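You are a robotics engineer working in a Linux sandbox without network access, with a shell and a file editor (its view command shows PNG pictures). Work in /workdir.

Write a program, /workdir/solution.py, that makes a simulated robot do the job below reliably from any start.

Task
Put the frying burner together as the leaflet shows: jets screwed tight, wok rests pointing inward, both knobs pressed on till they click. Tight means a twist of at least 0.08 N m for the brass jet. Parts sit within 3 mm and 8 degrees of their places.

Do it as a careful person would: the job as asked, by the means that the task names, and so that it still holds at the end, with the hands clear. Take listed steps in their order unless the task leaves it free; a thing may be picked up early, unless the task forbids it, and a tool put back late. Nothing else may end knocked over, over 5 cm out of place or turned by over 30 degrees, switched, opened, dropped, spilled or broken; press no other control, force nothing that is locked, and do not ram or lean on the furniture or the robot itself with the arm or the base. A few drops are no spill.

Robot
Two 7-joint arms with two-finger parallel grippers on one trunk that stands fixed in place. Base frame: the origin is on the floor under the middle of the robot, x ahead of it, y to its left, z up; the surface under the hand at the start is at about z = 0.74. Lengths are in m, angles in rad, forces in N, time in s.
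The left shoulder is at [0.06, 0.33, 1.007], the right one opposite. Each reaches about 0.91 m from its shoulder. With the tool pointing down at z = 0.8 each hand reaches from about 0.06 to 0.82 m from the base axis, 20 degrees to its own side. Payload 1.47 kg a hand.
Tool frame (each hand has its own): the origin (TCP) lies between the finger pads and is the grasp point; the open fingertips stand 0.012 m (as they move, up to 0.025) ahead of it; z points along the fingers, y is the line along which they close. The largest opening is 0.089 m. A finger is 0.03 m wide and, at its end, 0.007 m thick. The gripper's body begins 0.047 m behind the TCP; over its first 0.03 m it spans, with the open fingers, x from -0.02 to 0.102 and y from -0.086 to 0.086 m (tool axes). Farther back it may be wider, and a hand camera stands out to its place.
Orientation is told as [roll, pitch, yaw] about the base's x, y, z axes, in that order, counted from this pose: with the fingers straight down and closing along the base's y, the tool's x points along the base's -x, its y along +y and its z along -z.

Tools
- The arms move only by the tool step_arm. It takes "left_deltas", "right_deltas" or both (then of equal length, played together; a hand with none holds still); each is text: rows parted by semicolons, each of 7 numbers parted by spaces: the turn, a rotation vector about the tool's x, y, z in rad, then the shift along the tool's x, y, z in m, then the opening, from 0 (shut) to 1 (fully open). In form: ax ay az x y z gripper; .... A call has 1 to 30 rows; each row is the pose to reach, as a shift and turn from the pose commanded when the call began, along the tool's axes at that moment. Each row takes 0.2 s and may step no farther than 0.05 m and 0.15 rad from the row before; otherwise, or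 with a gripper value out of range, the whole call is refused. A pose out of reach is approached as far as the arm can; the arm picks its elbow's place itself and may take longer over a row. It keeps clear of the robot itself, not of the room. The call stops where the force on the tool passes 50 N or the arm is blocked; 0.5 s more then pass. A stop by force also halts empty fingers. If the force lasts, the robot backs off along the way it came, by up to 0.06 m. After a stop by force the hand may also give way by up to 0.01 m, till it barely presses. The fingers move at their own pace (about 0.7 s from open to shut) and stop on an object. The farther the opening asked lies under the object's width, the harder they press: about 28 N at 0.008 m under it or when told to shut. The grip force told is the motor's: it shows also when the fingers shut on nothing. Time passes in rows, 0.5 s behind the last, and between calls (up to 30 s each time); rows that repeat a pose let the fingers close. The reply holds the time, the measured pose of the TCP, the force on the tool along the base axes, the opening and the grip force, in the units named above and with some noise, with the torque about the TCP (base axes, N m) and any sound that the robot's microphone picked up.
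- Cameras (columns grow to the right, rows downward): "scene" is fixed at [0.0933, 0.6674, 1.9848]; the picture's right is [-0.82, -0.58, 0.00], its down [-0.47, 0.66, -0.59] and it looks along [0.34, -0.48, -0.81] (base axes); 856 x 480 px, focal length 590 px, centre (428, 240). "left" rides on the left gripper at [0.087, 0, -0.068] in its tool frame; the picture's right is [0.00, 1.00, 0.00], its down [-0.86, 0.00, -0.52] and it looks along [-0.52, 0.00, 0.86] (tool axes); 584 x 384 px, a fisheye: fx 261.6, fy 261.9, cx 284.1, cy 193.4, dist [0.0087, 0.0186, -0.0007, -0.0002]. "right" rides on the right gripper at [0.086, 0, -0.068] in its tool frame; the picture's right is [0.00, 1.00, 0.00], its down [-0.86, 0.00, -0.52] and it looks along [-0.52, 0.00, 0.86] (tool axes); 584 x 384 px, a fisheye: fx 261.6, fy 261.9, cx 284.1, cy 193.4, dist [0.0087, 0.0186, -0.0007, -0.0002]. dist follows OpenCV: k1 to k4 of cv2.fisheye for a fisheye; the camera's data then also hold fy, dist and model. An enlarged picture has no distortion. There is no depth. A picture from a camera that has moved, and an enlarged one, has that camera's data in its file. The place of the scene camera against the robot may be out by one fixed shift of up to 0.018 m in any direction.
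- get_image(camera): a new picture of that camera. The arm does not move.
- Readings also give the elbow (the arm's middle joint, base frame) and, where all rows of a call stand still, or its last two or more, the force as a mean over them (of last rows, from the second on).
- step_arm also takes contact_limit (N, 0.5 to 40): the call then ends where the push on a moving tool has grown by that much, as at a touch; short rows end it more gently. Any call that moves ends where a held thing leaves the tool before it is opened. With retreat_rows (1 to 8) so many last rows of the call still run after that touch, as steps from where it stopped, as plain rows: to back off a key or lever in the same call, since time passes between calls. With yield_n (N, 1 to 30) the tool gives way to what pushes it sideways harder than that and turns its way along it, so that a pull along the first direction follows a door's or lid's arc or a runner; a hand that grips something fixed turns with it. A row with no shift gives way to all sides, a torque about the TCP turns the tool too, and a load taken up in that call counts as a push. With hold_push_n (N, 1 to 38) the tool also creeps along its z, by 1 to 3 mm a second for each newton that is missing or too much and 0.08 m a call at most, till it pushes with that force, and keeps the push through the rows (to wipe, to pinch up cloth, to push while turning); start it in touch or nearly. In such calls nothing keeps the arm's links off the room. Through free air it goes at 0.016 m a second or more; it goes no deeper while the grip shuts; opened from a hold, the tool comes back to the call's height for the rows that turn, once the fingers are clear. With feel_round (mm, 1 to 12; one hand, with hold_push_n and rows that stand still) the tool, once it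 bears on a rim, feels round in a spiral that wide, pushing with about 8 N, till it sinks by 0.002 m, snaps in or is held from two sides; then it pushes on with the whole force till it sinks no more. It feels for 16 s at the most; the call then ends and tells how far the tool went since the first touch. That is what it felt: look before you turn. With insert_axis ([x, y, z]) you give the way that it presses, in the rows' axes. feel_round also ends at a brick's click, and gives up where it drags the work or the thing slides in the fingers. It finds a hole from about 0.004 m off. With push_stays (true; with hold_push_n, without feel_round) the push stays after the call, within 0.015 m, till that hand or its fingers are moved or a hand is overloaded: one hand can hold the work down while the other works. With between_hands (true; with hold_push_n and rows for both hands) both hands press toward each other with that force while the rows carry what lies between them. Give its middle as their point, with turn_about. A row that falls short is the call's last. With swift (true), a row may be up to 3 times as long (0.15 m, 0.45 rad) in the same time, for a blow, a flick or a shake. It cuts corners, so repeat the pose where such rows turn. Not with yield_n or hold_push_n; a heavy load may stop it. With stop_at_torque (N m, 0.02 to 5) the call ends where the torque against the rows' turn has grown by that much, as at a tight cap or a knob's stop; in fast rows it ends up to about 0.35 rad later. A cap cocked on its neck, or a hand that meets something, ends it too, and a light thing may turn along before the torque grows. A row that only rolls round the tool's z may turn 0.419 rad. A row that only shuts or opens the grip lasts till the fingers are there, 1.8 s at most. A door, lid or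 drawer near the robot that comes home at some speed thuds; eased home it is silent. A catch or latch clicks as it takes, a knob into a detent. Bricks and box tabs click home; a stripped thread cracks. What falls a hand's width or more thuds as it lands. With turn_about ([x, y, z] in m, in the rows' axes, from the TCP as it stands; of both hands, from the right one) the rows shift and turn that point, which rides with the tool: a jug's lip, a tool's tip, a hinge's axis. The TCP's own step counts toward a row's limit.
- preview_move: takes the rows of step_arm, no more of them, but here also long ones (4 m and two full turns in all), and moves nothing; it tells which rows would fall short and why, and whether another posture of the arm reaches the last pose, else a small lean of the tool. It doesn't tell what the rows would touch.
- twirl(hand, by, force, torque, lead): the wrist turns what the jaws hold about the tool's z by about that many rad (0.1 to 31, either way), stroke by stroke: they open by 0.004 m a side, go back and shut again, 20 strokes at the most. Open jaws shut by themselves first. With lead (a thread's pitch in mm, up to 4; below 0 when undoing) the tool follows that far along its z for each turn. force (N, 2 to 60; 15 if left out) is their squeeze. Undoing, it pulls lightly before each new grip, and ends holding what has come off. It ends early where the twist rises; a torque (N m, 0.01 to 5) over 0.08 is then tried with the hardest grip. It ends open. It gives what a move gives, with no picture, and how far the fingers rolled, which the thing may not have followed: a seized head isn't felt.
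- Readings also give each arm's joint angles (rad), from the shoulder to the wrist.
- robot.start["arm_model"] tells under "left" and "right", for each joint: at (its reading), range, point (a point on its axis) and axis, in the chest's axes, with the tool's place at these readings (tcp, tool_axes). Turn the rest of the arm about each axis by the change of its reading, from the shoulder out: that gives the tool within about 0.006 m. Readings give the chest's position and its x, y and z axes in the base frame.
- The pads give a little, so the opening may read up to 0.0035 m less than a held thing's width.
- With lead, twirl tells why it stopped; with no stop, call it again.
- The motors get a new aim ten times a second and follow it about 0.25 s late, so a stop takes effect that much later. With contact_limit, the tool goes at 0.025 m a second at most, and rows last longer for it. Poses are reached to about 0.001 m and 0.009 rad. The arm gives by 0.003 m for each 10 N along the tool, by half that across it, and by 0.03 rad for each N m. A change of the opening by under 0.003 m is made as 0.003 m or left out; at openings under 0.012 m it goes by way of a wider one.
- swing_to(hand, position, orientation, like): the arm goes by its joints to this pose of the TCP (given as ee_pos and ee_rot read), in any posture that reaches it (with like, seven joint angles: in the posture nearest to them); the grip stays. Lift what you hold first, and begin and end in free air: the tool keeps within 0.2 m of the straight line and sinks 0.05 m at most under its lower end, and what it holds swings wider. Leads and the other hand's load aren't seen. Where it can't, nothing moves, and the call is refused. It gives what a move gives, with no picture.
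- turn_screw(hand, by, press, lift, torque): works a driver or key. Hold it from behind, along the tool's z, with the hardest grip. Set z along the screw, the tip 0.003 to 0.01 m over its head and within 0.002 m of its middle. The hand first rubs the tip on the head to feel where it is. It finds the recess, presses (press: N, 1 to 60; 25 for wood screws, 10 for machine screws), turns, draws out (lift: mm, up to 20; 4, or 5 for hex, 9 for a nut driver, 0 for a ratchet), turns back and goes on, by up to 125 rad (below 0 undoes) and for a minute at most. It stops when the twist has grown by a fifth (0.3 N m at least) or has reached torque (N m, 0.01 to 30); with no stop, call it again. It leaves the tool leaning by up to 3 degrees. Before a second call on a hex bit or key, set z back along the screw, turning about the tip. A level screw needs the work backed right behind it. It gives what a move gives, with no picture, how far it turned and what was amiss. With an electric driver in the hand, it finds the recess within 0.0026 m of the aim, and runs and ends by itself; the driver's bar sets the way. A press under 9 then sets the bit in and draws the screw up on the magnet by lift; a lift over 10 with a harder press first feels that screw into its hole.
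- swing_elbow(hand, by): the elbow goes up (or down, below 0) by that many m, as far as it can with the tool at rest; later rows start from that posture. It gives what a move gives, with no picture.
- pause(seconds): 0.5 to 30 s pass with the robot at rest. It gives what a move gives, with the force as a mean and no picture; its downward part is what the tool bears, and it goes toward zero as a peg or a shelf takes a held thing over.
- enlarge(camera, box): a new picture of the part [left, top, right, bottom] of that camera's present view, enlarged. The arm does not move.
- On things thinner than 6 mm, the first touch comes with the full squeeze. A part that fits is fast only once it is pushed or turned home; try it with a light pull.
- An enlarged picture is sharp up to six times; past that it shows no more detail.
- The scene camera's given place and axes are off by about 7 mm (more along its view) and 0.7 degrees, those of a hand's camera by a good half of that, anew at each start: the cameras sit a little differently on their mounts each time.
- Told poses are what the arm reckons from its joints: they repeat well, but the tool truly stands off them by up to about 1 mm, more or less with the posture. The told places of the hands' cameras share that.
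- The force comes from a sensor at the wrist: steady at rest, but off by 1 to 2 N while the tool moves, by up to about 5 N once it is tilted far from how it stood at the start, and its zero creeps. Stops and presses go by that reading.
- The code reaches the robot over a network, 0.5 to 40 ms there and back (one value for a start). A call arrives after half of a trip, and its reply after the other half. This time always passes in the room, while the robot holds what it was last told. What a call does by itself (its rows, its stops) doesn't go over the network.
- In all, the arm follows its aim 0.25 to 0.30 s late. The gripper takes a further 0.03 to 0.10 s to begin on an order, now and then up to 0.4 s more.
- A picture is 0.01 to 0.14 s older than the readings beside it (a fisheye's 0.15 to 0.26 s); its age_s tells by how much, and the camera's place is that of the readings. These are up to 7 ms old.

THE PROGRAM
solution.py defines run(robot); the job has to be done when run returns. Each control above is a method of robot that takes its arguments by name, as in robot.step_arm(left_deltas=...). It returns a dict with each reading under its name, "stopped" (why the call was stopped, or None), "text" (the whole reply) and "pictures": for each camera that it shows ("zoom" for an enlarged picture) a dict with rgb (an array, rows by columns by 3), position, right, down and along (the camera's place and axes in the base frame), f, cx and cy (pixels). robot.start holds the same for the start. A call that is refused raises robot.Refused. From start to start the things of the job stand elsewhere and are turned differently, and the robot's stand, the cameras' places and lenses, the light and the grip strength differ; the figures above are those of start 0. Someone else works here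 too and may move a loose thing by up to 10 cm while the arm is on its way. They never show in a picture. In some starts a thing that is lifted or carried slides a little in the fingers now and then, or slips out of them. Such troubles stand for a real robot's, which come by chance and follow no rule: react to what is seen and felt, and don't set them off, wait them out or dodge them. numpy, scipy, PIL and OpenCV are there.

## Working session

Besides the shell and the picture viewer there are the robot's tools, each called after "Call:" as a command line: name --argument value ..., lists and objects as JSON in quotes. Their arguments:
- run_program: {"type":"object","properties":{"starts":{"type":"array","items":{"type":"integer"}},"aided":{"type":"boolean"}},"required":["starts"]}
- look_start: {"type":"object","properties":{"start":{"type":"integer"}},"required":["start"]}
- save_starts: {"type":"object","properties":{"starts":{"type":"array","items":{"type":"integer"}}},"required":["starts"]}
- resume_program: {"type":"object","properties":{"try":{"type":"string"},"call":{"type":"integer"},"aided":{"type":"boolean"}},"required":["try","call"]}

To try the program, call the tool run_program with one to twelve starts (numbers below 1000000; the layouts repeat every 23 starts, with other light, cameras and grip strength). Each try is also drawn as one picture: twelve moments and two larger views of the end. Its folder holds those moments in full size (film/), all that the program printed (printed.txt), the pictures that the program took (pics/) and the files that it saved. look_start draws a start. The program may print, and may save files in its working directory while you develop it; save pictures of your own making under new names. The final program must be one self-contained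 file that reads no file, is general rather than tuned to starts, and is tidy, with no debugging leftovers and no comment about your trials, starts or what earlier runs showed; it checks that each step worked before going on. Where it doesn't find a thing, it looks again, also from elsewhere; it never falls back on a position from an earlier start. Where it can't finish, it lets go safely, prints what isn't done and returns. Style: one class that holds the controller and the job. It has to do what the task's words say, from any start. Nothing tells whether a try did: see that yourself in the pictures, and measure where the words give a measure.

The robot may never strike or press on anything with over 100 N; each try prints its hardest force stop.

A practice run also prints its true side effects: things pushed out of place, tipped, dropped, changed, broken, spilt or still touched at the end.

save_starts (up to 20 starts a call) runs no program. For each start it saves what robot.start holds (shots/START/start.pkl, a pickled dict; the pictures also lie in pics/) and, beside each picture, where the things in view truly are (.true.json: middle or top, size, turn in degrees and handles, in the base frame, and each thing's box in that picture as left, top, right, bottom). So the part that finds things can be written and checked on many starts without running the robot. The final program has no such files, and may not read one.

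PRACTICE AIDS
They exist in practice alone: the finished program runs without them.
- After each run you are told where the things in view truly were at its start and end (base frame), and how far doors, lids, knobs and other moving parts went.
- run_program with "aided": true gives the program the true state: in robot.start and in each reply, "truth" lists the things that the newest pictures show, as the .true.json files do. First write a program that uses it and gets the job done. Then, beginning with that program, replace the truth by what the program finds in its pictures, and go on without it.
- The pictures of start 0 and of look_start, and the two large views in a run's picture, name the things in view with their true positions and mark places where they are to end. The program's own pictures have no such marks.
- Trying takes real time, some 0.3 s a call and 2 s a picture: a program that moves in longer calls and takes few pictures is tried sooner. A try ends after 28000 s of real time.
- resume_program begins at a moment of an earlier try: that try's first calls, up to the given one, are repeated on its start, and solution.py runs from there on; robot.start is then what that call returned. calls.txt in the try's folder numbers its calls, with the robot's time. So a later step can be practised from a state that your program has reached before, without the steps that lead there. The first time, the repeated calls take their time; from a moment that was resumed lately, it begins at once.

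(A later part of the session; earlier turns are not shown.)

```bash
cd /workdir; cat dev/src/40_fit.py dev/src/50_find.py
```

```text
    # ------------------------------------------------------------------ matching shapes to pictures

    @staticmethod
    def blocked(shape, points, eye):
        """Which points the shape hides from the eye; all in the shape's frame."""
        way = eye - points
        length = np.linalg.norm(way, axis=1)
        way = way / length[:, None]
        apart = shape.middles - points[:, None]
        along = np.clip((apart * way[:, None]).sum(2), 0, length[:, None])
        near = ((apart - along[..., None] * way[:, None]) ** 2).sum(2) < shape.radii ** 2
        hidden = np.zeros(len(points), bool)
        for k in np.flatnonzero(near.any(0)):
            rays, planes = np.flatnonzero(near[:, k] & ~hidden), shape.planes[k]
            rate = way[rays] @ planes[:, :3].T + 1e-12
            meet = -(points[rays] @ planes[:, :3].T + planes[:, 3] + 2e-5) / rate
            enter = np.where(rate < 0, meet, 3e-4).max(1, initial=3e-4)
            hidden[rays] = enter < np.minimum(np.where(rate > 0, meet, 9).min(1), length[rays])
        return hidden

    def unseen(self, view, points, others=()):
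        """Which points lie outside the picture, behind the fingers or behind other things."""
        camera = self.camera(view)
        pixels, sight = self.project(view, points), points - camera[:3, 3]
        hidden = ((pixels < 3) | (pixels > np.array(view.rgb.shape[1::-1]) - 4)).any(1)
        hidden |= sight @ camera[:3, 2] < 0.53 * np.linalg.norm(sight, axis=1)
        hidden |= self.project(self.lens[view.hand], points, camera)[:, 1] > 350
        if 'fingers' not in view.cache:
            view.cache['fingers'] = self.shape(self.hand_solids(view.width)[1:])
        fingers = Record(shape=view.cache['fingers'], pose=self.shifted(view.tool, *self.offset[view.hand]))
        for other in (fingers, *others):
            inverse = np.linalg.inv(other.pose)
            hidden[~hidden] = self.blocked(other.shape, self.apply(inverse, points[~hidden]),
                                           self.apply(inverse, camera[:3, 3]))
        return hidden

    def outline(self, view, shape, pose, others=(), most=900):
        """The points of a shape's rims and creases that a view shows, with their directions."""
        eye = self.apply(np.linalg.inv(pose), self.camera(view)[:3, 3])
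        front_a, front_b = (((eye - shape.points) * face).sum(1) > 0 for face in (shape.face_a, shape.face_b))
        crease = (shape.face_a * shape.face_b).sum(1) < 0.9
        chosen = np.flatnonzero((front_a ^ front_b) | (front_a & front_b & crease))
        chosen = chosen[::len(chosen) // most + 1]
        chosen = chosen[~self.unseen(view, self.apply(pose, shape.points[chosen]), others)]
        chosen = chosen[~self.blocked(shape, shape.points[chosen], eye)]
        return shape.points[chosen], shape.tangents[chosen]

    def normals(self, view, points, tangents):
        """The pixels of edge points, and the directions across their edges in the picture."""
        pixels = self.project(view, points)
        along = self.project(view, points + 1e-4 * tangents) - pixels
        along /= np.linalg.norm(along, axis=-1, keepdims=True) + 1e-12
        return pixels, along[..., ::-1] * (1, -1)

    @staticmethod
    def sample(image, pixels):
        pixels = np.float32(pixels)
        return cv2.remap(image, pixels[..., 0], pixels[..., 1], cv2.INTER_LINEAR, borderMode=cv2.BORDER_REPLICATE)

    @staticmethod
    def smooth(view):
        if 'smooth' not in view.cache:
            view.cache['smooth'] = cv2.GaussianBlur(np.float32(view.rgb), (0, 0), 0.8 if view.fisheye is not None else 1.1)
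        return view.cache['smooth']

    def edge_field(self, view, blur=0):
        """For each pixel how surely an edge passes there, as a vector at twice the edge's angle."""
        if blur not in view.cache:
            if blur:
                view.cache[blur] = cv2.GaussianBlur(self.edge_field(view), (0, 0), blur)
            else:
                down, right = np.gradient(np.log(self.smooth(view) + 25), axis=(0, 1))
                power = (right ** 2 + down ** 2).sum(2, keepdims=True)
                field = np.dstack([(right ** 2 - down ** 2).sum(2), (2 * right * down).sum(2)])
                view.cache[blur] = field / (power + max(6 * np.median(power), 4e-4))
        return view.cache[blur]

    def agreement(self, shape, pose, views, others=(), shifts=((0, 0, 0),), blur=0, most=300):
        """How well the pictures show a shape's edges at a pose, from 0 to 1, for each of some shifts."""
        total, count = np.zeros(len(shifts)), 1e-9
        for view in views:
            points, tangents = self.outline(view, shape, pose, others, most)
            if len(points) > 8:
                points = self.apply(pose, points)
                x, y = self.normals(view, points, tangents @ pose[:3, :3].T)[1].T
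                pixels = self.project(view, np.float32(points) + np.float32(shifts)[:, None])
                field = self.sample(self.edge_field(view, blur), pixels)
                total += field[..., 0] @ (x * x - y * y) + field[..., 1] @ (2 * x * y)
                count += len(points)
        return total / (count + 20)

    def sweep(self, shape, poses, views, others=(), span=0.012, step=0.002, blur=1):
        """The best of some poses, each also shifted over a level grid, and its agreement."""
        line = np.arange(-span, span + step / 2, step)
        shifts = self.block(line, line, [0])
        scores = np.array([self.agreement(shape, pose, views, others, shifts, blur, 160) for pose in poses])
        best, shift = np.unravel_index(scores.argmax(), scores.shape)
        return self.shifted(poses[best], *shifts[shift]), scores.max()

    def find_edges(self, view, points, tangents, reach):
        """The nearest clear edge across each point's own: its pixel, its normal and a weight."""
        pixels, across = self.normals(view, points, tangents)
        steps = np.arange(-reach - 1, reach + 1.01, 0.5)
        line = pixels[:, None] + steps[:, None] * across[:, None]
        along = across[:, None, ::-1] * (1, -1)
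        profile = sum(self.sample(self.smooth(view), line + k * along) for k in (-1.5, 0, 1.5)) / 3
        slope = np.linalg.norm(profile[:, 2:] - profile[:, :-2], axis=2) * 100 / (profile[:, 1:-1].mean(2) + 40)
        before, here, after = slope[:, :-2], slope[:, 1:-1], slope[:, 2:]
        merit = ((here >= before) & (here > after)) * np.minimum(here, 10) * np.exp(-(steps[2:-2] / reach) ** 2)
        best = np.arange(len(points)), merit.argmax(1)
        bend = np.minimum(before[best] - 2 * here[best] + after[best], -1e-6)
        offset = steps[2:-2][best[1]] + np.clip(0.25 * (before[best] - after[best]) / bend, -0.5, 0.5)
        weight = np.clip(here[best] / 8, 0, 1) * (merit[best] > 0) * (here[best] > 1.5)
        return pixels + offset[:, None] * across, across, weight

    def fit(self, shape, pose, views, others=(), slack=(0.01, 0.01, 0, 0, 0, 0.3), reaches=(4, 2, 1),
            axes=None, calibrate=None):
        """Moves a shape till its edges lie on those in the pictures, looking for them within each
        of the reaches (mm) in turn.  The slack tells how far it may shift and turn along the given
        axes (level ones through the shape, if none); with calibrate, that hand's camera moves too."""
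        axes = self.frame(self.apply(pose, shape.centre)) if axes is None else axes
        local, mount = np.linalg.inv(axes) @ pose, self.mount_error[calibrate or HANDS[0]]
        slack = np.r_[slack, [0.005] * 3 + [0.01] * 3 if calibrate else [0] * 6]
        free, state = np.flatnonzero(slack), np.zeros(12)

        def placed(state):
            if calibrate:
                self.mount_error[calibrate] = mount @ self.nudge(state[6:])
            return axes @ self.nudge(state[:6]) @ local

        def misfit(state):
            pose = placed(state)
            return np.concatenate([((self.project(view, self.apply(pose, points)) - pixels) * across).sum(1) / scale
                                   for view, points, scale, pixels, across, _ in matches])

        for reach in reaches:
            pose, matches = placed(state), []
            for view in views:
                points, tangents = self.outline(view, shape, pose, others)
                if len(points) > 8:
                    distance = np.linalg.norm(self.apply(pose, points).mean(0) - view.told[:3, 3])
                    pixels = max(1.5, np.ceil(2 * reach * MM * view.focal[0] / distance) / 2)
                    matches.append((view, points, max(0.4, pixels / 5),
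                                    *self.find_edges(view, self.apply(pose, points), tangents @ pose[:3, :3].T, pixels)))
            for _ in range(4 if matches else 0):
                error = misfit(state)
                slopes = np.column_stack([(misfit(state + 1e-6 * np.eye(12)[k]) - error) / 1e-6 for k in free])
                weights = 0.1 * np.concatenate([match[-1] for match in matches]) / (1 + error ** 2)
                state[free] -= np.linalg.solve(slopes.T * weights @ slopes + np.diag(slack[free] ** -2.0),
                                               slopes.T * weights @ error + state[free] / slack[free] ** 2)
        return placed(state)

    # ------------------------------------------------------------------ finding things

    def thing(self, kind, pose, host=None):
        return Record(kind=kind, shape=self.shapes[kind], pose=pose, host=host, merit=0.0, patch=None)

    def middle(self, thing):
        return self.apply(thing.pose, thing.shape.centre)

    def corners(self, thing):
        return self.apply(thing.pose, thing.shape.corners)

    def lowest(self, thing):
        return self.corners(thing)[:, 2].min()

    def around(self, thing):
        """All else that may hide a thing or be in the way."""
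        return [other for other in self.fixtures + self.things if other is not thing]

    def resting_poses(self, kind):
        """The ways in which a thing can lie on a level surface, upright first, its middle over the origin."""
        shape = self.shapes[kind]
        planes = ConvexHull(shape.corners).equations
        heights = -(planes[:, :3] @ shape.centre + planes[:, 3])
        overhangs = ((shape.centre + heights[:, None] * planes[:, :3]) @ planes[:, :3].T + planes[:, 3]).max(1)
        poses = {}
        for k in np.lexsort((overhangs, planes[:, 2].round(1))):
            x, y, z = planes[k, :3]
            key = (round(x, 1), round(y, 1), round(z, 1)) if THINGS[kind][1] == 1 else round(z, 1)
            if key not in poses and overhangs[k] < 1e-4:
                poses[key] = self.frame((0, 0, heights[k]), 0, np.arcsin(x), np.arctan2(-y, -z)) @ self.frame(-shape.centre)
        return list(poses.values())[:1 if kind in ('rack', 'head', 'shield', 'seal') else None]

    def cues(self, views, level, others):
        """Maps of the work area: how much it looks like brass, red and so on just above a level."""
        x, y = np.meshgrid(*(np.arange(*limits, 2 * MM) for limits in WORK_AREA), indexing='ij')
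        points = np.float32(np.dstack([x + self.base[0, 3], y + self.base[1, 3], np.full_like(x, level + 0.015)]))
        sums, total = 0, 1e-6
        for view in views:
            coarse = cv2.resize(points, None, fx=0.25, fy=0.25, interpolation=cv2.INTER_AREA)
            seen = ~self.unseen(view, coarse.reshape(-1, 3), others).reshape(coarse.shape[:2])
            seen = np.float32(cv2.resize(np.float32(seen), x.shape[::-1]) > 0.9)
            if not seen.any():
                continue
            picture = self.sample(self.smooth(view), self.project(view, points))
            fill = cv2.blur(picture * seen[..., None], (81, 81)) / (cv2.blur(seen, (81, 81))[..., None] + 1e-4)
            ground = cv2.medianBlur(np.uint8(np.where(seen[..., None] > 0, picture, fill)), 51)
            picture = np.log(picture + 10)
            contrast = picture - np.log(np.float32(ground) + 10)
            tint = picture - np.median(picture[seen > 0] - picture[seen > 0].mean(1, keepdims=True), axis=0)
            warm, red = tint[..., 0] - tint[..., 2], tint[..., 0] - tint[..., 1]
            cues = {'brass': np.minimum(warm / 0.7, 4 - 6 * red / np.maximum(warm, 0.1)),
                    'red': (red - 0.3) / 0.2,
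                    'dark': np.minimum(-contrast.mean(2) / 0.35, 2 - np.abs(warm) / 0.2),
                    'cream': np.minimum(warm / 0.1, 3 - warm / 0.15),
                    'any': np.abs(contrast).max(2) / 0.2}
            weight = seen / np.linalg.norm(points - view.told[:3, 3], axis=2) ** 3
            sums = sums + weight * np.clip(list(cues.values()), 0, 1) ** 2
            total = total + weight
        return Record(points=points, level=level, hidden=total < 3, maps=dict(zip(cues, sums / (total + 3))))

    def vacant(self, cues):
        """A map of where no known thing stands on the level of these cues."""
        free = np.ones(cues.points.shape[:2], np.uint8)
        for other in self.fixtures + self.things:
            for solid in other.shape.solids if other.kind != 'rack' else ():
                corners = self.apply(other.pose, solid)
                if corners[:, 2].min() < cues.level + 0.03 and corners[:, 2].max() > cues.level + 0.007:
                    cells = np.int32((corners[:, 1::-1] - cues.points[0, 0, 1::-1]) / (2 * MM) + 0.5)
                    cv2.fillConvexPoly(free, cv2.convexHull(cells), 0)
        return cv2.erode(free, np.ones((7, 7)))

    def candidates(self, kind, cues):
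        """Yields the likeliest places of a kind of thing, apart from those of the things known by then."""
        _, _, cue, inner, outer = THINGS[kind]
        radius = np.hypot(*np.mgrid[-50:51, -50:51]) * 2
        inside, outside = (radius >= inner) & (radius <= outer), (radius > outer + 4) & (radius < outer + 20)
        clutter = np.maximum(cues.maps[cue], cues.hidden * (cue == 'any'))
        surround = cv2.filter2D(clutter, -1, outside / outside.sum()) * (0.9 if cue == 'any' else 0.4)
        untried = np.ones(cues.points.shape[:2], np.uint8)
        for _ in range(THINGS[kind][0] + 8):
            free = self.vacant(cues)
            merit = cv2.filter2D(cues.maps[cue] * free, -1, inside / inside.sum()) - surround
            merit *= untried * free
            if merit.max() < 0.04:
                return
            row, column = np.unravel_index(merit.argmax(), merit.shape)
            cv2.circle(untried, (int(column), int(row)), max(9, outer // 3), 0, -1)
            yield cues.points[row, column] - (0, 0, 0.015)

    def best_views(self, views, place, others, count=6):
        """The nearest views that show a place."""
        probes = place + self.block((-0.01, 0.01), (-0.01, 0.01), (0.01, 0.03))
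        merits = [np.mean(~self.unseen(view, probes, others)) / np.linalg.norm(view.told[:3, 3] - place) ** 2
                  for view in views]
        return [views[k] for k in np.argsort(merits)[::-1][:count] if merits[k] > 0]

    def support(self, place):
        """A place on the table, raised if it is on the rack."""
        for rack in (thing for thing in self.things if thing.kind == 'rack'):
            if (np.abs(self.apply(np.linalg.inv(rack.pose), place)) < (0.072, 0.047, 0.005)).all():
                return place + (0, 0, 0.008)
        return place

    def recognise(self, kind, place, views, tumbled):
        """A thing of this kind near a place, in the pose that suits the views best."""
        shape, symmetry, others = self.shapes[kind], THINGS[kind][1], self.around(None)
        views, best = self.best_views(views, place, others), self.thing(kind, self.frame(place))
        for k, resting in enumerate(self.resting_poses(kind)[:None if tumbled else 1]):
            period = 2 * np.pi / (symmetry if abs(resting[2, 2]) > 0.99 else 1)
            step = 0.08 if kind in ('rack', 'head') else np.pi / 12
            poses = [self.frame(self.support(place), yaw) @ resting for yaw in np.arange(0, period - 0.01, step)]
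            pose = self.sweep(shape, poses, views[:4], others, span=0.024 if kind in ('rack', 'rest') else 0.014)[0]
            pose = self.fit(shape, pose, views, others, reaches=(4, 3, 2, 1.5))
            merit = self.agreement(shape, pose, views, others)[0] - 0.03 * (k > 0)
            if merit > best.merit:
                best.pose, best.merit = pose, merit
            if merit > CERTAIN:
                break
        return best

    def lacking(self, kind):
        return THINGS[kind][0] - sum(thing.kind == kind for thing in self.things)

    def find_things(self, views, level):
        """Looks in the views for the things that are not known yet; doubtful finds come last."""
        cues, doubtful = self.cues(views, level, self.fixtures), []

        def accept(found):
            apart = [np.linalg.norm(self.middle(found) - self.middle(other)) for other in self.things
                     if other.kind != 'rack']
            if self.lacking(found.kind) and min(apart, default=1) > 0.015:
                self.things.append(found)

        for tumbled, kind in product((False, True), THINGS):
            for place in self.candidates(kind, cues) if self.lacking(kind) else ():
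                found = self.recognise(kind, place, views, tumbled or kind == 'jet')
                print('   ', kind, (place[:2] * 1000).round(), round(found.merit, 2), found.pose[2, 2].round(2)) if VERBOSE else 0  # DEV
                if found.merit > SURE:
                    accept(found)
                elif found.merit > LIKELY:
                    doubtful.append(found)
                if not self.lacking(kind):
                    break
        for found in sorted(doubtful, key=lambda found: -found.merit):
            accept(found)

    def find_leaflet(self, views):
        """The leaflet stands behind the base; it is not to be touched."""
        shape = self.shapes['leaflet']
        poses = [self.base @ self.frame((0.15, 0, 0), yaw) for yaw in np.arange(-0.3, 0.31, 0.05)]
        pose = self.sweep(shape, poses, views, self.fixtures, span=0.16, step=0.008, blur=3)[0]
        pose = self.fit(shape, pose, views, self.fixtures, reaches=(10, 6, 3))
        self.fixtures.append(self.thing('leaflet', pose))
```

```bash
cd /workdir; cat dev/src/60_plan.py
```

```text
    # ------------------------------------------------------------------ planning

    def footprint(self, thing):
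        """A thing's patch of the height maps: its first cell, its close-fitting and its widened heights."""
        if thing.patch is None or thing.patch.pose is not thing.pose:
            cells = (self.corners(thing)[:, :2] - MAP_ORIGIN) / MM
            first = np.int32(cells.min(0)) - 10
            heights = np.zeros(np.int32(cells.max(0)) + 12 - first, np.float32)
            for solid, planes in zip(thing.shape.solids, thing.shape.planes):
                corners = self.apply(thing.pose, solid)
                cells = (corners[:, :2] - MAP_ORIGIN) / MM
                low, high = np.int32(cells.min(0)), np.int32(cells.max(0)) + 2
                covered = np.zeros(high - low, np.uint8)
                cv2.fillConvexPoly(covered, cv2.convexHull(np.int32((cells - low)[:, ::-1] * 16)), 1, shift=4)
                x, y = (MAP_ORIGIN[k] + np.arange(low[k], high[k]) * MM for k in (0, 1))
                top = np.full(covered.shape, corners[:, 2].max())
                for a, b, c, d in planes @ np.linalg.inv(thing.pose):
                    if 0.3 < c < 0.999 and len(planes) < 12:
                        top = np.minimum(top, -(a * x[:, None] + b * y + d) / c)
                part = heights[tuple(map(slice, low - first, high - first))]
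                np.maximum(part, top * covered, out=part, casting='unsafe')
            maps = [cv2.dilate(heights, cv2.getStructuringElement(cv2.MORPH_ELLIPSE, (k, k))) for k in (3, 17)]
            thing.patch = Record(pose=thing.pose, first=first, maps=np.array(maps))
        return thing.patch

    def relief(self, *without):
        """Height maps of all that stands on the table, in cells of a millimetre: a close-fitting
        one for the fingers and a widened one for the rest of the hand."""
        maps = np.full((2, *MAP_SIZE), self.table, np.float32)
        for thing in self.fixtures + self.things:
            if not any(thing is other for other in (*without, self.held)):
                patch = self.footprint(thing)
                part = maps[:, patch.first[0]:, patch.first[1]:][:, :patch.maps.shape[1], :patch.maps.shape[2]]
                np.maximum(part, patch.maps[:, :part.shape[1], :part.shape[2]], out=part)
        return Record(fine=maps[0], wide=maps[1])

    @staticmethod
    def sunk(heights, points):
        """How deep the deepest of some points lies in a height map."""
        cells = np.clip(np.int32((points[..., :2] - MAP_ORIGIN) / MM + 0.5), 0, np.array(heights.shape) - 1)
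        return (heights[cells[..., 0], cells[..., 1]] - points[..., 2]).max(-1)

    @staticmethod
    def skin(xs, ys, zs, spacing):
        """Points on the faces of a block, given in mm."""
        lines = [np.linspace(*span, int(np.ceil((span[1] - span[0]) / spacing)) + 1) for span in (xs, ys, zs)]
        points = np.stack(np.meshgrid(*lines), -1).reshape(-1, 3)
        return points[((points == points.min(0)) | (points == points.max(0))).any(1)] * MM

    def hull(self, width, gap):
        """Points on a hand that is open by a gap on each side of a width: on the fingers, on two
        looser sleeves round them, and on the rest of the hand."""
        key = round(width, 4), gap
        if key not in self.memo:
            tip, pad = max(self.fingertip(width), self.fingertip(width + 2 * gap)) / MM, (width / 2 + gap) / MM
            parts = [np.vstack([self.skin((-15 - more, 15 + more), (pad, pad + 7.2 + more), (tip - 14, tip), step),
                                self.skin((-15 - more, 15 + more), (pad, pad + 7.2 + more), (tip - 46, tip - 17), 5),
                                self.skin((-9 - more, 9 + more), (pad + 8, pad + 13.7 + more), (tip - 46, tip - 12), 4)])
                     for more, step in ((0, 2.5), (2, 4), (5, 4))]
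            parts.append(np.vstack([self.skin((-14, 14), (0, pad + 20), (-60, tip - 44), 10),
                                    self.skin((-14, 14), (0, pad + 36), (-60, tip - 53), 10),
                                    self.skin((-14, 14), (0, pad + 50), (-90, tip - 63), 10),
                                    self.skin((-27, 27), (0, 55), (-150, -47), 12),
                                    self.skin((-58, -33), (0, 25), (-140, -78), 12),
                                    self.skin((68, 112), (0, 24), (-112, -59), 12),
                                    self.skin((20, 112), (0, 15), (-170, -112), 15),
                                    self.skin((-42, 42), (0, 42), (-290, -150), 21)]))
            self.memo[key] = [np.float32(np.vstack([part, part * (1, -1, 1)])) for part in parts]
        return self.memo[key]

    @staticmethod
    def spread(poses, points):
        """The points as each of the poses places them."""
        return points @ np.float32(poses[:, :3, :3]).transpose(0, 2, 1) + np.float32(poses[:, None, :3, 3])

    def crowding(self, relief, poses, width, gap):
        """The cost of lowering the open hand into each pose; infinite where it would touch something."""
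        fingers, sleeve, loose_sleeve, body = self.hull(width, gap)
        costs = np.full(len(poses), np.inf)
        clear = np.flatnonzero((poses[:, 2, 2] < -0.55) & (np.abs(poses[:, 2, 1]) < 0.14))
        for points in (fingers[::16], fingers):
            clear = clear[self.sunk(relief.fine, self.spread(poses[clear], points)) < -0.0008]
            if not len(clear):
                return costs
        near = [self.sunk(relief.fine, self.spread(poses[clear], points)) > 0.002 for points in (sleeve, loose_sleeve)]
        room = -self.sunk(relief.wide, self.spread(poses[clear], body))
        costs[clear] = np.where(room > 0.002, 0.5 * near[0] + 0.2 * near[1] + 20 * np.maximum(0.02 - room, 0), np.inf)
        return costs

    def strain(self, hand, relief, poses):
        """The cost of each pose to an arm; infinite where it is out of reach, or the wrist is too low or too far across."""
        arm = self.arm_state(hand, np.array([poses, self.shifted(poses, z=0.04)]))
        stretch, turn, bend = arm.stretch.max(0), np.abs(arm.turn[0]), arm.bend[0]
        tilt = np.arccos(np.clip(-poses[:, 2, 2], -1, 1))
        underside = self.block(*[np.linspace(-0.075, 0.075, 11)] * 2, [-0.06])
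        low = self.sunk(relief.wide, arm.wrist[0, :, None] + underside) > 0
        across = -SIDE[hand] * arm.wrist[0, :, 1] > 0.6 * arm.wrist[0, :, 0]
        costs = 0.04 * turn + 25 * np.maximum(stretch - WRIST_REACH + 0.015, 0) + 0.8 * tilt ** 2
        costs += 3 * np.maximum(-SIDE[hand] * poses[:, 1, 3] - 0.1, 0) + 5 * np.maximum(0.3 - stretch, 0)
        costs += 4 * np.maximum(0.35 - bend, 0)
        for pose in (pose for user, pose in self.shunned if user == hand):
            close = np.linalg.norm(poses[:, :3, 3] - pose[:3, 3], axis=1) < 0.03
            costs += 2 * (close & ((poses[:, :3, :3] * pose[:3, :3]).sum((1, 2)) > 2.85))
        beyond = (stretch > WRIST_REACH) | (turn > np.pi - 0.4 - 0.4 * tilt) | (bend < 0.05)
        return np.where(beyond | low | across, np.inf, costs)

    def grip_pose(self, middle, width, depth, lean=0.0, yaw=0.0, roll=0.0, aside=0.0):
        """The tool's pose when a point lies between the pads, that far aside and behind the fingertips."""
        return (self.frame(middle, yaw, 0, roll) @ self.frame(pitch=lean) @ TOOL_DOWN
                @ self.frame((-aside, 0, depth - self.fingertip(width))))

    def grips(self, kind):
        """All ways to grip a kind of part, the handiest first."""
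        if kind not in self.memo:
            grips, leans = [], np.radians(sorted({*LEANS, *(-lean for lean in LEANS)}))
            for middle, yaws, roll, width, depths, handicap in GRIPS[kind]:
                for yaw, depth, lean, aside in product(np.radians(yaws), depths, leans, (0, 5, -5, 10, -10)):
                    pose = self.grip_pose(np.array(middle) * MM, width * MM, depth * MM, lean, yaw, np.radians(roll), aside * MM)
                    cost = handicap + 0.15 * depths.index(depth) + 0.004 * aside ** 2 + min(abs(lean), 1)
                    grips.append(Record(pose=pose, width=width * MM, cost=cost, makeshift=handicap == MAKESHIFT))
            self.memo[kind] = sorted(grips, key=lambda grip: grip.cost)
        return self.memo[kind]

    def alike(self, kind, pose):
        """The poses that are the same to the fingers, by the part's symmetry."""
        count, axis = THINGS[kind][1], pose[:3, 2]
        if count == 24 and abs(axis[2]) < 0.95:
            pose = self.frame(pose[:3, 3], np.arctan2(axis[1], axis[0]), np.arccos(axis[2]))
        return np.array([pose @ self.frame(yaw=k * 2 * np.pi / count) for k in range(count)])

    def plans(self, part, goals, makeshift=False, extra=0):
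        """Ways to take a part and to bring it into one of the goal poses with the same grip, best first."""
        relief, cleared, starts, plans = self.relief(), self.relief(part), self.alike(part.kind, part.pose), []
        for grip in self.grips(part.kind):
            if grip.makeshift and not makeshift or len(plans) > 8 and grip.cost > min(plan.cost for plan in plans):
                break
            ends = []
            for poses, heights in ((starts @ grip.pose, relief), (goals @ grip.pose, cleared)):
                costs = np.array([self.crowding(heights, poses, grip.width, gap) + cost for gap, cost in GAPS])
                ends.append(Record(poses=poses, costs=costs.min(0), gaps=np.array(GAPS)[costs.argmin(0), 0]))
                if np.isinf(costs).all():
                    break
            else:
                for hand in HANDS:
                    take, leave = (end.costs + self.strain(hand, relief, end.poses) for end in ends)
                    turns = [self.arm_state(hand, end.poses).turn for end in ends]
                    costs = take[:, None] + leave + 0.03 * np.abs(turns[0][:, None] - turns[1]) + extra
                    i, k = np.unravel_index(costs.argmin(), costs.shape)
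                    if np.isfinite(costs[i, k]):
                        plans.append(Record(hand=hand, part=part, grip=grip, take=ends[0].poses[i], leave=ends[1].poses[k],
                                            take_gap=ends[0].gaps[i], leave_gap=ends[1].gaps[k], relay=False, slide=False,
                                            cost=costs[i, k] + grip.cost + 0.2 * (hand != self.active)))
        return sorted(plans, key=lambda plan: plan.cost)

    def free_spots(self, part):
        """Empty places on the table that both arms reach easily, the best for a part first."""
        relief, spots = self.relief(), []
        room = cv2.distanceTransform(np.uint8(relief.fine < self.table + 0.002), cv2.DIST_L2, 3) * MM
        x, y = np.meshgrid(*(MAP_ORIGIN[k] + np.arange(room.shape[k]) * MM for k in (0, 1)), indexing='ij')
        radius = np.linalg.norm(part.shape.corners[:, :2], axis=1).max()
        far = np.maximum(*(np.hypot(x - self.shoulder[hand][0], y - self.shoulder[hand][1]) for hand in HANDS))
        costs = (12 * np.maximum(radius + 0.07 - room, 0) + 2 * np.maximum(far - 0.66, 0)
                 + 0.5 * np.hypot(x - part.pose[0, 3], y - part.pose[1, 3]))
        across, along = np.abs(y - self.base[1, 3]), x - self.base[0, 3]
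        costs[(room < radius + 0.02) | (along < -0.32) | (along > 0.05) | (across > 0.42)] = np.inf
        while len(spots) < 6 and np.isfinite(costs.min()):
            cell = np.unravel_index(costs.argmin(), costs.shape)
            spots.append(np.array([x[cell], y[cell], self.table]))
            costs[np.hypot(x - x[cell], y - y[cell]) < 0.1] = np.inf
        return spots

    def laid_down(self, kind, spot, resting):
        """A resting pose at a spot, at all headings; a round part may also be left a little tipped on its foot."""
        poses = [self.alike(kind, resting)[0]]
        if THINGS[kind][1] == 24 and resting[2, 2] > UPRIGHT:
            poses += [self.on_level(self.shapes[kind], self.frame(pitch=tilt)) for tilt in (TIPPED, -TIPPED)]
        return np.array([self.frame(spot, k * np.pi / 12) @ pose for pose in poses for k in range(24)])

    def prospect(self, part, pose, seats):
        """The cost of the next move if a part lay in this pose: into its seat, or else onto its foot."""
        present, part.pose = part.pose, pose
        if pose[2, 2] < UPRIGHT:
            seats = self.laid_down(part.kind, (*self.middle(part)[:2], self.table), self.resting_poses(part.kind)[0])
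        plans, part.pose = self.plans(part, seats), present
        return min([plan.cost for plan in plans] + [20]) + 3 * (pose[2, 2] < UPRIGHT)

    def on_level(self, shape, pose):
        """A pose with the same turn in which a shape touches a level surface, its middle over the origin."""
        return self.shifted(pose, *-self.apply(pose, shape.centre)[:2], -self.apply(pose, shape.corners)[:, 2].min())

    def relay_plans(self, part, seats):
        """Ways to move a part to a free spot from which it gets on better: stood up, or else as it lies."""
        as_it_lies = self.on_level(part.shape, part.pose)
        restings = [pose for pose in self.resting_poses(part.kind) if pose[2, 2] > part.pose[2, 2] + 0.2]
        here, spots, relays = (*self.middle(part)[:2], self.table), self.free_spots(part), []
        for resting, spot in [*product(restings, [here] + spots), *product([as_it_lies], spots)]:
            goals = self.laid_down(part.kind, spot, resting)
            if self.plans(part, goals, resting is as_it_lies):
                if THINGS[part.kind][1] > 1 and abs(resting[2, 2]) > UPRIGHT:
                    ahead = self.prospect(part, goals[0], seats) + 0.3 * (np.abs(goals[:, 2, 2]) < UPRIGHT)
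                else:
                    goals = goals[::2]
                    ahead = np.array([self.prospect(part, goal, seats) for goal in goals])
                    ahead = 0.6 * ahead + 0.2 * (np.roll(ahead, 1) + np.roll(ahead, -1))
                for plan in self.plans(part, goals, resting is as_it_lies, ahead - ahead.min()):
                    plan.cost, plan.relay = plan.cost + ahead.min() + 0.5, True
                    relays.append(plan)
                if relays and min(plan.cost for plan in relays) < 9:
                    break
        return relays

    def toppling_plans(self, part):
        """Ways to tip a part that stands on its head so far that it drops onto its side when it is let go."""
        for tilt, spot in product((1.55, 1.3), self.free_spots(part)):
            tipped = [self.on_level(part.shape, part.pose @ self.frame(pitch=sign * tilt)) for sign in (1, -1)]
            plans = self.plans(part, np.vstack([self.laid_down(part.kind, spot, pose) for pose in tipped]), True)
            for plan in plans:
                plan.relay, plan.leave_gap = True, 0.016
            if plans:
                return plans
        return []

    def next_moves(self, part, seats):
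        """The plans that bring a part into its seat or nearer to that, best first."""
        shift = self.way_out(part)
        if shift is not None:
            goals = self.shifted(self.alike(part.kind, part.pose), *shift)
            plans = self.plans(part, goals, True, np.where(np.eye(len(goals)), 0, np.inf))
            for plan in plans:
                plan.slide = True
            return plans
        if part.pose[2, 2] < -0.7:
            return self.toppling_plans(part)
        plans = self.plans(part, seats, extra=0 if part.pose[2, 2] > UPRIGHT else 12)
        if not plans or plans[0].cost > 2:
            plans += self.relay_plans(part, seats)
        return sorted(plans, key=lambda plan: plan.cost)

    def clearing_moves(self, part):
        """Plans that take a loose neighbour away from a part that it hems in."""
        def distance(other):
            return np.linalg.norm(self.corners(other) - self.middle(part), axis=1).min()

        neighbours = [other for other in self.things if other is not part and other.host is None and other.kind != 'rack']
        for other in sorted(neighbours, key=distance):
            for spot in self.free_spots(other) if distance(other) < 0.06 and self.way_out(other) is None else ():
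                plans = self.plans(other, self.laid_down(other.kind, spot, self.on_level(other.shape, other.pose))[:24], True)
                for plan in plans:
                    plan.relay = True
                if plans:
                    return plans
        return []

    def way_out(self, part):
        """The level shift that takes a part from under the base's disc, if it is there."""
        points = self.apply(part.pose, part.shape.points)
        low, centre = points[points[:, 2] < self.table + 0.04], self.base[:3, 3]
        if not len(low) or np.hypot(*(low - centre)[:, :2].T).min() > DISC + 0.002:
            return None
        relief, ways = self.relief(part, self.fixtures[0]), []
        radial = np.arctan2(*(self.middle(part) - centre)[1::-1])
        for angle in radial + np.radians(np.arange(-60, 61, 10)):
            steps = np.arange(0.002, 0.2, 0.002)[:, None, None] * (np.cos(angle), np.sin(angle), 0)
            count = np.argmax(np.linalg.norm((low + steps - centre)[..., :2], axis=2).min(1) > DISC + 0.01) + 1
            touches = (self.sunk(relief.fine, (low + steps[:count])[..., None, :]) > 0.002).sum()
            ways.append((touches + count, steps[count - 1, 0]))
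        return min(ways, key=lambda way: way[0])[1]
```

```bash
cd /workdir; cat dev/src/65_survey.py dev/src/70_handle.py
```

```text
    # ------------------------------------------------------------------ getting to know the table

    def spot_base(self):
        """Roughly where the burner base stands, if the views so far show its blue disc."""
        x, y = np.meshgrid(np.arange(0.3, 1.0, 4 * MM), np.arange(-0.5, 0.5, 4 * MM), indexing='ij')
        points, blue = np.dstack([x, y, np.full_like(x, self.table + DECK)]), np.zeros(x.shape, np.float32)
        for view in self.views:
            colour = self.sample(self.smooth(view), self.project(view, points))
            seen = ~self.unseen(view, points.reshape(-1, 3)).reshape(x.shape)
            blue = np.maximum(blue, seen & (colour[..., 2] > 1.45 * colour[..., 0] + 5))
        disc = np.float32(np.hypot(*np.mgrid[-32:33, -32:33]) * 4 * MM < DISC)
        share = cv2.filter2D(blue, -1, disc / disc.sum(), borderType=cv2.BORDER_CONSTANT)
        self.log('blue', share.max())  # DEV
        return points[np.unravel_index(share.argmax(), share.shape)] - (0, 0, DECK) if share.max() > 0.4 else None

    def circle_base(self, hand, rough):
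        """Pictures of the base with the wrist turned all round, and once leaning."""
        way = rough - self.shoulder[hand]
        distance, heading = np.hypot(*way[:2]), np.arctan2(way[1], way[0])
        stations = [(min(0.66, 0.92 * distance), 0.19, turn, 0) for turn in (5.6, 3.9, 2.2, 0.5)]
        stations += [(distance - 0.09, 0.16, 0.5, -0.55)]
        views = []
        for reach, height, turn, lean in stations:
            place = (*(self.shoulder[hand] + way * reach / distance)[:2], self.table + height)
            self.travel(hand, self.down_pose(place, heading + SIDE[hand] * turn, lean), FULL_OPENING)
            views += self.look(hand, self.lathe([(DISC, DECK)], 16) + rough)
        return views

    def match_base(self, hand, rough, views):
        """The pose of the base; how the hand's camera sits on its mount is found along with it."""
        plain, base, results = self.shapes['plain base'], self.shapes['base'], []
        wide, close = views[-10::2], views[-9::2]
        for shift in ((0, 0, 0), *(0.006 * np.eye(3)), *(-0.006 * np.eye(3))):
            self.mount_error[hand] = self.frame(shift)
            pose = self.sweep(plain, [self.frame(rough)], wide, span=0.04, blur=3)[0]
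            pose = self.fit(plain, pose, views, (), (0.02, 0.02, 0, 0, 0, 0), (15, 12, 10, 8, 6, 4, 3), pose, hand)
            pose = self.sweep(base, [pose @ self.frame(yaw=yaw) for yaw in np.arange(-0.4, 0.41, 0.02)], wide, span=0)[0]
            pose = self.fit(base, pose, views, (), (0.01, 0.01, 0.005, 0, 0, 0.1), (3, 3, 2, 2, 1, 1), pose, hand)
            results.append((self.agreement(base, pose, close)[0], pose, self.mount_error[hand]))
            if results[-1][0] > 0.62:
                break
        merit, pose, self.mount_error[hand] = max(results, key=lambda result: result[0])
        self.log('base', hand, [round(r[0], 2) for r in results], pose[:3, 3] * 1000, self.yaw_of(pose))  # DEV
        return pose if merit > SURE else None

    def calibrate(self, hand):
        """The base as this hand finds it by sight and, for its height, by touch; None if it doesn't."""
        views = self.scan(hand)
        self.views += views
        rough = self.spot_base()
        if rough is None:
            return None
        views = views + self.circle_base(hand, rough)
        self.views += views[-10::2]
        pose = self.match_base(hand, rough, views)
        if pose is None:
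            return None
        deck = self.grip_pose(self.apply(pose, (-0.097, 0, DECK)), 0, 0, yaw=SIDE[hand] * np.pi / 2)
        self.travel(hand, self.shifted(deck, z=0.05), 0)
        pose = self.shifted(pose, z=self.lower(hand, deck, 0.012))
        self.rise(hand, 0.08)
        pose = self.fit(self.shapes['base'], pose, views, (), (0.01, 0.01, 0, 0, 0, 0.1), (3, 2, 1, 1, 0.7), pose, hand)
        self.log('touched', hand, pose[:3, 3] * 1000, self.difference(np.eye(4), self.mount_error[hand]) * 1000,  # DEV
                 self.agreement(self.shapes['base'], pose, views[-9::2]))  # DEV
        return pose

    def scan(self, hand):
        """Wide pictures of this hand's half of the table."""
        views = []
        for x, y, yaw in ((0.40, 0.25, 0.5), (0.55, 0.22, 1.57), (0.50, 0.33, 3.14), (0.64, 0.40, 4.7), (0.64, 0.36, 5.8)):
            self.travel(hand, self.down_pose((x, SIDE[hand] * y, self.table + 0.24), SIDE[hand] * yaw), FULL_OPENING)
            views.append(self.snap(hand))
        return views

    def survey(self):
        """Finds the base with each hand, then the leaflet and the loose things."""
        bases = {}
        for hand in HANDS[::-1]:
            self.use(hand)
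            for _ in range(3):
                bases[hand] = self.calibrate(hand)
                if bases[hand] is not None:
                    break
            else:
                raise RuntimeError('the burner base was not found')
        self.base = self.frame(np.mean([pose[:3, 3] for pose in bases.values()], axis=0),
                               np.mean([self.yaw_of(pose) for pose in bases.values()]))
        self.table = self.base[2, 3]
        for hand in HANDS:
            self.offset[hand] = self.base[:3, 3] - bases[hand][:3, 3]
            self.aim[hand] = self.shifted(self.aim[hand], *self.offset[hand])
        self.fixtures = [self.thing('base', self.base), self.thing('feet', self.base)]
        self.find_leaflet(self.views)
        self.find_things(self.views, self.table)
        self.views = []
        self.log_things()  # DEV

    def vantage(self, hand, relief, place, yaw):
        """A free pose above a place from which to look at it with the wrist turned so, or None."""
        shifts = self.block(np.arange(-0.2, 0.11, 0.025), np.arange(-0.15, 0.16, 0.025), (0.19, 0.24))
        poses = np.array([self.down_pose((*place[:2], self.table) + shift, yaw) for shift in shifts])
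        costs = self.crowding(relief, poses, 0.08, 0.004) + self.strain(hand, relief, poses) + 8 * np.linalg.norm(shifts, axis=1)
        return poses[costs.argmin()] if np.isfinite(costs.min()) else None

    def look_round(self, points):
        """Wide and enlarged pictures of some points from up to four sides."""
        place, relief, views = points.mean(0), self.relief(), []
        hand = min(HANDS, key=lambda hand: abs(place[1] - self.shoulder[hand][1]) - 0.15 * (hand == self.active))
        heading = np.arctan2(*(place - self.shoulder[hand])[1::-1])
        self.use(hand)
        for turn in (0.9, 2.4, 3.9, 5.4):
            pose = self.vantage(hand, relief, place, heading + SIDE[hand] * turn)
            if pose is not None:
                self.travel(hand, pose, FULL_OPENING)
                views += self.look(hand, points)
        return views

    def review(self, seat, views):
        """Forgets the loose things that the views show to be gone, and looks for all that is missing:
        first in the seat that is being filled."""
        for thing in [thing for thing in self.things if thing.host is None]:
            near = self.best_views(views, thing.pose[:3, 3], self.around(thing), 4)
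            if len(near) > 1 and np.linalg.norm(near[0].told[:3, 3] - thing.pose[:3, 3]) < 0.42:
                if self.measure(thing, near, span=0.004) < max(LIKELY, 0.6 * min(thing.merit, 0.6)):
                    self.forget(thing)
        near = self.best_views(views, self.seat_pose(seat)[:3, 3] + (0, 0, 0.02), self.around(None), 4)
        if self.lacking(seat.kind) and len(near) > 1:
            seat.part = self.thing(seat.kind, self.seat_pose(seat), seat.host)
            self.things.append(seat.part)
            if not self.sits(seat, near, SURE):
                self.forget(seat.part)
                seat.part = None
        for level in (0, DECK, DECK + 0.022):
            if any(self.lacking(kind) for kind in THINGS):
                self.find_things(views, self.table + level)
        self.log_things()  # DEV

    def search(self, seat, place):
        """Looks for the missing parts for a seat: round the place where one was lost, then all over the table."""
        views = [] if place is None else self.look_round(place[None])[::2]
        if views:
            self.review(seat, views)
        if self.lacking(seat.kind) and seat.part is None:
            views = []
            for hand in sorted(HANDS, key=lambda hand: hand != self.active):
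                self.use(hand)
                views += self.scan(hand) + self.circle_base(hand, self.base[:3, 3])[::2]
            self.review(seat, views)

    # ------------------------------------------------------------------ handling a part

    def forget(self, thing):
        self.things = [other for other in self.things if other is not thing]

    def relocate(self, thing, pose):
        """Gives a thing a new pose; what is fitted to it goes along."""
        change, thing.pose = pose @ np.linalg.inv(thing.pose), pose
        for other in self.things:
            if other.host is thing:
                self.relocate(other, change @ other.pose)

    def measure(self, thing, views, span=0.0, slack=(0.003, 0.003, 0, 0, 0, 0.1), axes=None):
        """Corrects a thing's pose if the views show it near there; tells how well they do."""
        shape, pose, others = thing.shape, thing.pose, self.around(thing)
        if span:
            turns = np.arange(6) * np.pi / 18 if thing.kind == 'jet' and pose[2, 2] > UPRIGHT else [0]
            wide = [view for view in views if view.fisheye is not None]
            pose = self.sweep(shape, [pose @ self.frame(yaw=turn) for turn in turns], wide, others, span, MM)[0]
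        pose = self.fit(shape, pose, views, others, slack, (2, 1.5, 1, 0.7), axes)
        merit = self.agreement(shape, pose, views, others)[0]
        self.log_fit(thing, pose, views, merit)  # DEV
        if merit > LIKELY:
            self.relocate(thing, pose)
        return merit

    def inspect(self, part, views):
        """Measures a loose part, trying other ways to lie where there is doubt; tells how well it is seen."""
        merit = self.measure(part, views, span=0.008)
        if merit < CERTAIN or part.pose[2, 2] < UPRIGHT:
            self.forget(part)
            found = self.recognise(part.kind, np.r_[self.middle(part)[:2], self.lowest(part)], views[:1], True)
            rival = self.measure(found, views) if found.merit > LIKELY else 0
            self.things.append(part)
            if rival > max(merit + 0.08, LIKELY):
                part.pose, merit = found.pose, rival
        return merit

    def lose(self, part, why):
        """Gives up a part's pose: it has to be looked for."""
        self.forget(part)
        self.lost = self.middle(part)
        raise RuntimeError(f'the {part.kind} {why}')

    def follow(self, part, before, pose):
        """A tool pose that was meant for a part's earlier pose, moved along with the part."""
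        if THINGS[part.kind][1] == 24 and abs(before[2, 2]) > UPRIGHT:
            return self.shifted(pose, *(part.pose - before)[:3, 3])
        return self.alike(part.kind, part.pose)[0] @ np.linalg.inv(self.alike(part.kind, before)[0]) @ pose

    def take(self, plan):
        """Grips a part as planned, after a look from close by; tells whether the plan still held."""
        hand, part, width, before = plan.hand, plan.part, plan.grip.width, plan.part.pose
        clearance = self.corners(part)[:, 2].max() - self.apply(plan.take, self.hull(width, plan.take_gap)[0])[:, 2].min()
        if not self.travel(hand, self.shifted(plan.take, z=clearance + 0.02), width + 2 * plan.take_gap):
            raise RuntimeError(f'the hand did not get to the {part.kind}')
        views = self.look(hand, self.corners(part))
        if self.inspect(part, views) < LIKELY:
            self.lose(part, 'is not where it was')
        grip = self.follow(part, before, plan.take)
        shift, turn = np.linalg.norm(self.difference(plan.take, grip).reshape(2, 3), axis=1)
        if shift > 0.02 or turn > 0.2 or abs(part.pose[2, 2] - before[2, 2]) > 0.05:
            return False
        for other in self.things:
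            if other is not part and other.host is None and np.linalg.norm(self.middle(other) - self.middle(part)) < 0.09:
                self.measure(other, views[:1], span=0.003, slack=(0.002, 0.002, 0, 0, 0, 0.03))
        if np.isinf(self.crowding(self.relief(), self.shifted(grip, z=MM)[None], width, plan.take_gap - 0.7 * MM)[0]):
            return False
        self.move(hand, self.shifted(grip, z=clearance + 0.003), stride=0.01, contact_limit=5)
        short, before = self.lower(hand, grip), part.pose
        merit = self.measure(part, [self.snap(hand)], span=0.003)
        if short > 0.0025 or merit < LIKELY or np.linalg.norm((part.pose - before)[:3, 3]) > 0.003:
            self.rise(hand, clearance + 0.02)
            self.lose(part, 'is not between the fingers')
        self.held_width = self.set_fingers(hand, 0)
        self.log('gripped', part.kind, self.held_width, self.now[hand + '_finger_force'], short * 1000)  # DEV
        if self.held_width < 0.002 or abs(self.held_width - width) > 0.004 and not plan.grip.makeshift:
            self.set_fingers(hand, width + 2 * plan.take_gap)
            self.rise(hand, clearance + 0.02)
            self.lose(part, 'was not gripped')
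        part.pose = self.shifted(part.pose, *(self.tool(hand) - grip)[:3, 3] @ np.outer(grip[:3, 1], grip[:3, 1]))
        self.measure(part, self.look(hand, self.corners(part)), slack=(0.0015, 0.0015, 0, 0, 0, 0.05))
        self.held, self.in_hand = part, np.linalg.inv(self.tool(hand)) @ part.pose
        return True

    def gauge(self, hand, views):
        """Measures how the held part sits in the fingers now: as before, slid down, or else swivelled."""
        part, tool, turns = self.held, self.tool(hand), np.arange(-4, 5) * 0.06
        axes = self.frame(self.apply(tool, (0, 0, 0.018)), self.yaw_of(tool))
        swivels = [axes @ self.frame(pitch=turn) @ np.linalg.inv(axes) @ part.pose for turn in turns]
        slides = self.block(np.arange(-5, 6) * MM, [0], np.arange(-12, 3) * MM) @ axes[:3, :3].T
        scores = np.array([self.agreement(part.shape, pose, views[:1], self.around(part), slides, 1) for pose in swivels])
        swivel, slide = np.unravel_index(scores.argmax(), scores.shape)
        guesses = [(part.pose, 0.0002, 0), *((self.shifted(part.pose, z=-drop * MM), 0.0015, 0.035) for drop in (3, 6, 9)),
                   (self.shifted(swivels[swivel], *slides[slide]), 0.0015, 0.06 + 0.5 * abs(turns[swivel]))]
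        results = []
        for part.pose, sag, doubt in guesses:
            merit = self.measure(part, views, slack=(0.001, 0.0005, sag, 0.01, 0.03, 0.03), axes=axes)
            results.append((merit - doubt, part.pose))
        merit, part.pose = max(results, key=lambda result: result[0])
        self.log('gauged', np.array([r[0] for r in results]), self.true_error(part.kind, part.pose))  # DEV
        self.in_hand = np.linalg.inv(tool) @ part.pose
        return merit

    def release(self, hand, gap):
        """Lets go of the held part and lifts the hand clear of it."""
        part, self.held = self.held, None
        self.set_fingers(hand, self.held_width + 2 * gap)
        tips = self.apply(self.tool(hand), self.hull(self.held_width, gap)[0])[:, 2].min()
        self.rise(hand, self.corners(part)[:, 2].max() - tips + 0.02)

    def tool_for(self, goal, near):
        """The tool's pose that brings the held part into a goal pose, or into the like of it that
        takes the least turn from a given tool pose."""
        goals = self.alike(self.held.kind, goal)
        if THINGS[self.held.kind][1] == 24:
            goals = np.array([goal @ self.frame(yaw=turn) for turn in np.radians(np.arange(360))])
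        tools = goals @ np.linalg.inv(self.in_hand)
        return tools[np.argmax((tools[:, :3, :3] * near[:3, :3]).sum((1, 2)))]

    def settled(self, part):
        """The pose in which a part that was just let go comes to rest on the table."""
        poses = [self.frame((*self.middle(part)[:2], self.table), yaw) @ resting
                 for resting, yaw in product(self.resting_poses(part.kind), np.radians(np.arange(0, 360, 2)))]
        weights = (0.01, 0.01, 1) if THINGS[part.kind][1] == 24 else 1
        return max(poses, key=lambda pose: (pose[:3, :3] * part.pose[:3, :3] * weights).sum())

    def put_down(self, plan):
        """Moves the held part to the plan's place on the table, sliding it there if that is planned."""
        hand, part = plan.hand, self.held
        if plan.slide:
            goal = self.shifted(self.aim[hand], *(plan.leave - plan.take)[:3, 3])
            self.move(hand, goal, stride=0.004, contact_limit=18)
        else:
            goal = self.tool_for(plan.leave @ np.linalg.inv(plan.grip.pose), plan.leave)
            if not self.travel(hand, self.shifted(goal, z=0.015)):
                raise RuntimeError(f'the {part.kind} did not get to a free place')
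            self.lower(hand, goal, 0.006)
        self.release(hand, plan.leave_gap)
        part.pose = self.settled(part)
        merit = self.inspect(part, self.look(hand, self.corners(part)))
        self.log('put down', part.kind, merit, part.pose[:3, 3] * 1000, part.pose[2, 2])  # DEV
        if merit < LIKELY:
            self.lose(part, 'did not stay where it was put')

    def insert(self, plan, seat):
        """Carries the held part over its seat, lines it up by sight and lowers it in."""
        hand, part, down = plan.hand, self.held, (0, 0, -1)
        if not self.travel(hand, self.shifted(self.tool_for(self.seat_pose(seat), plan.leave), z=HOVER)):
            raise RuntimeError(f'the {part.kind} did not get to its seat')
        for _ in range(3):
            views = self.look(hand, np.vstack([self.corners(part), self.apply(self.seat_pose(seat), part.shape.corners)]))
            if self.gauge(hand, views) < LIKELY:
                raise RuntimeError(f'the {part.kind} has shifted in the fingers')
            self.measure_host(seat, views)
            goal = self.tool_for(self.seat_pose(seat), plan.leave)
            self.move(hand, self.shifted(goal, z=seat.depth + 0.004), stride=0.005, settle=1, contact_limit=5)
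            first = short = self.lower(hand, goal, 0.002)
            self.log('lowered', part.kind, short * 1000, (self.tool(hand) - goal)[:2, 3] * 1000)  # DEV
            if seat.proud + 0.003 < short < seat.depth + SLIDE:
                short = self.lower(hand, goal, 0.002)
                self.log('again', part.kind, short * 1000, (self.tool(hand) - goal)[:2, 3] * 1000)  # DEV
            if seat.proud + 0.003 < short < seat.depth + SLIDE:
                axis = np.round(self.tool(hand)[:3, :3].T @ down, 4).tolist()
                self.play(hand, [self.aim[hand]] * 3, hold_push_n=8, feel_round=3, insert_axis=axis)
                short = self.tool(hand)[2, 3] - goal[2, 3]
                self.log('felt', part.kind, short * 1000, (self.tool(hand) - goal)[:2, 3] * 1000)  # DEV
            if short < seat.proud + SEATED or short < seat.depth and first - short > 0.7 * (seat.depth - seat.proud):
                part.pose = self.shifted(self.seat_pose(seat), z=seat.proud)
                return self.release(hand, plan.leave_gap)
            self.rise(hand, HOVER - short)
        raise RuntimeError(f'the {part.kind} does not go into its seat')

    def set_aside(self):
        """Puts the held part down on a free place as it is held, and lets go."""
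        hand, part, relief = self.active, self.held, self.relief()
        as_held = self.on_level(part.shape, part.pose)
        for spot in self.free_spots(part):
            tools = np.array([self.frame(spot, yaw) @ as_held for yaw in np.arange(24) * np.pi / 12]) @ np.linalg.inv(self.in_hand)
            costs = self.crowding(relief, self.shifted(tools, z=0.005), self.held_width, 0.005) + self.strain(hand, relief, tools)
            if np.isfinite(costs.min()) and self.travel(hand, self.shifted(tools[costs.argmin()], z=0.03)):
                break
        self.lower(hand, self.aim[hand], self.lowest(part) - self.table + 0.01)
        self.release(hand, 0.005)
```

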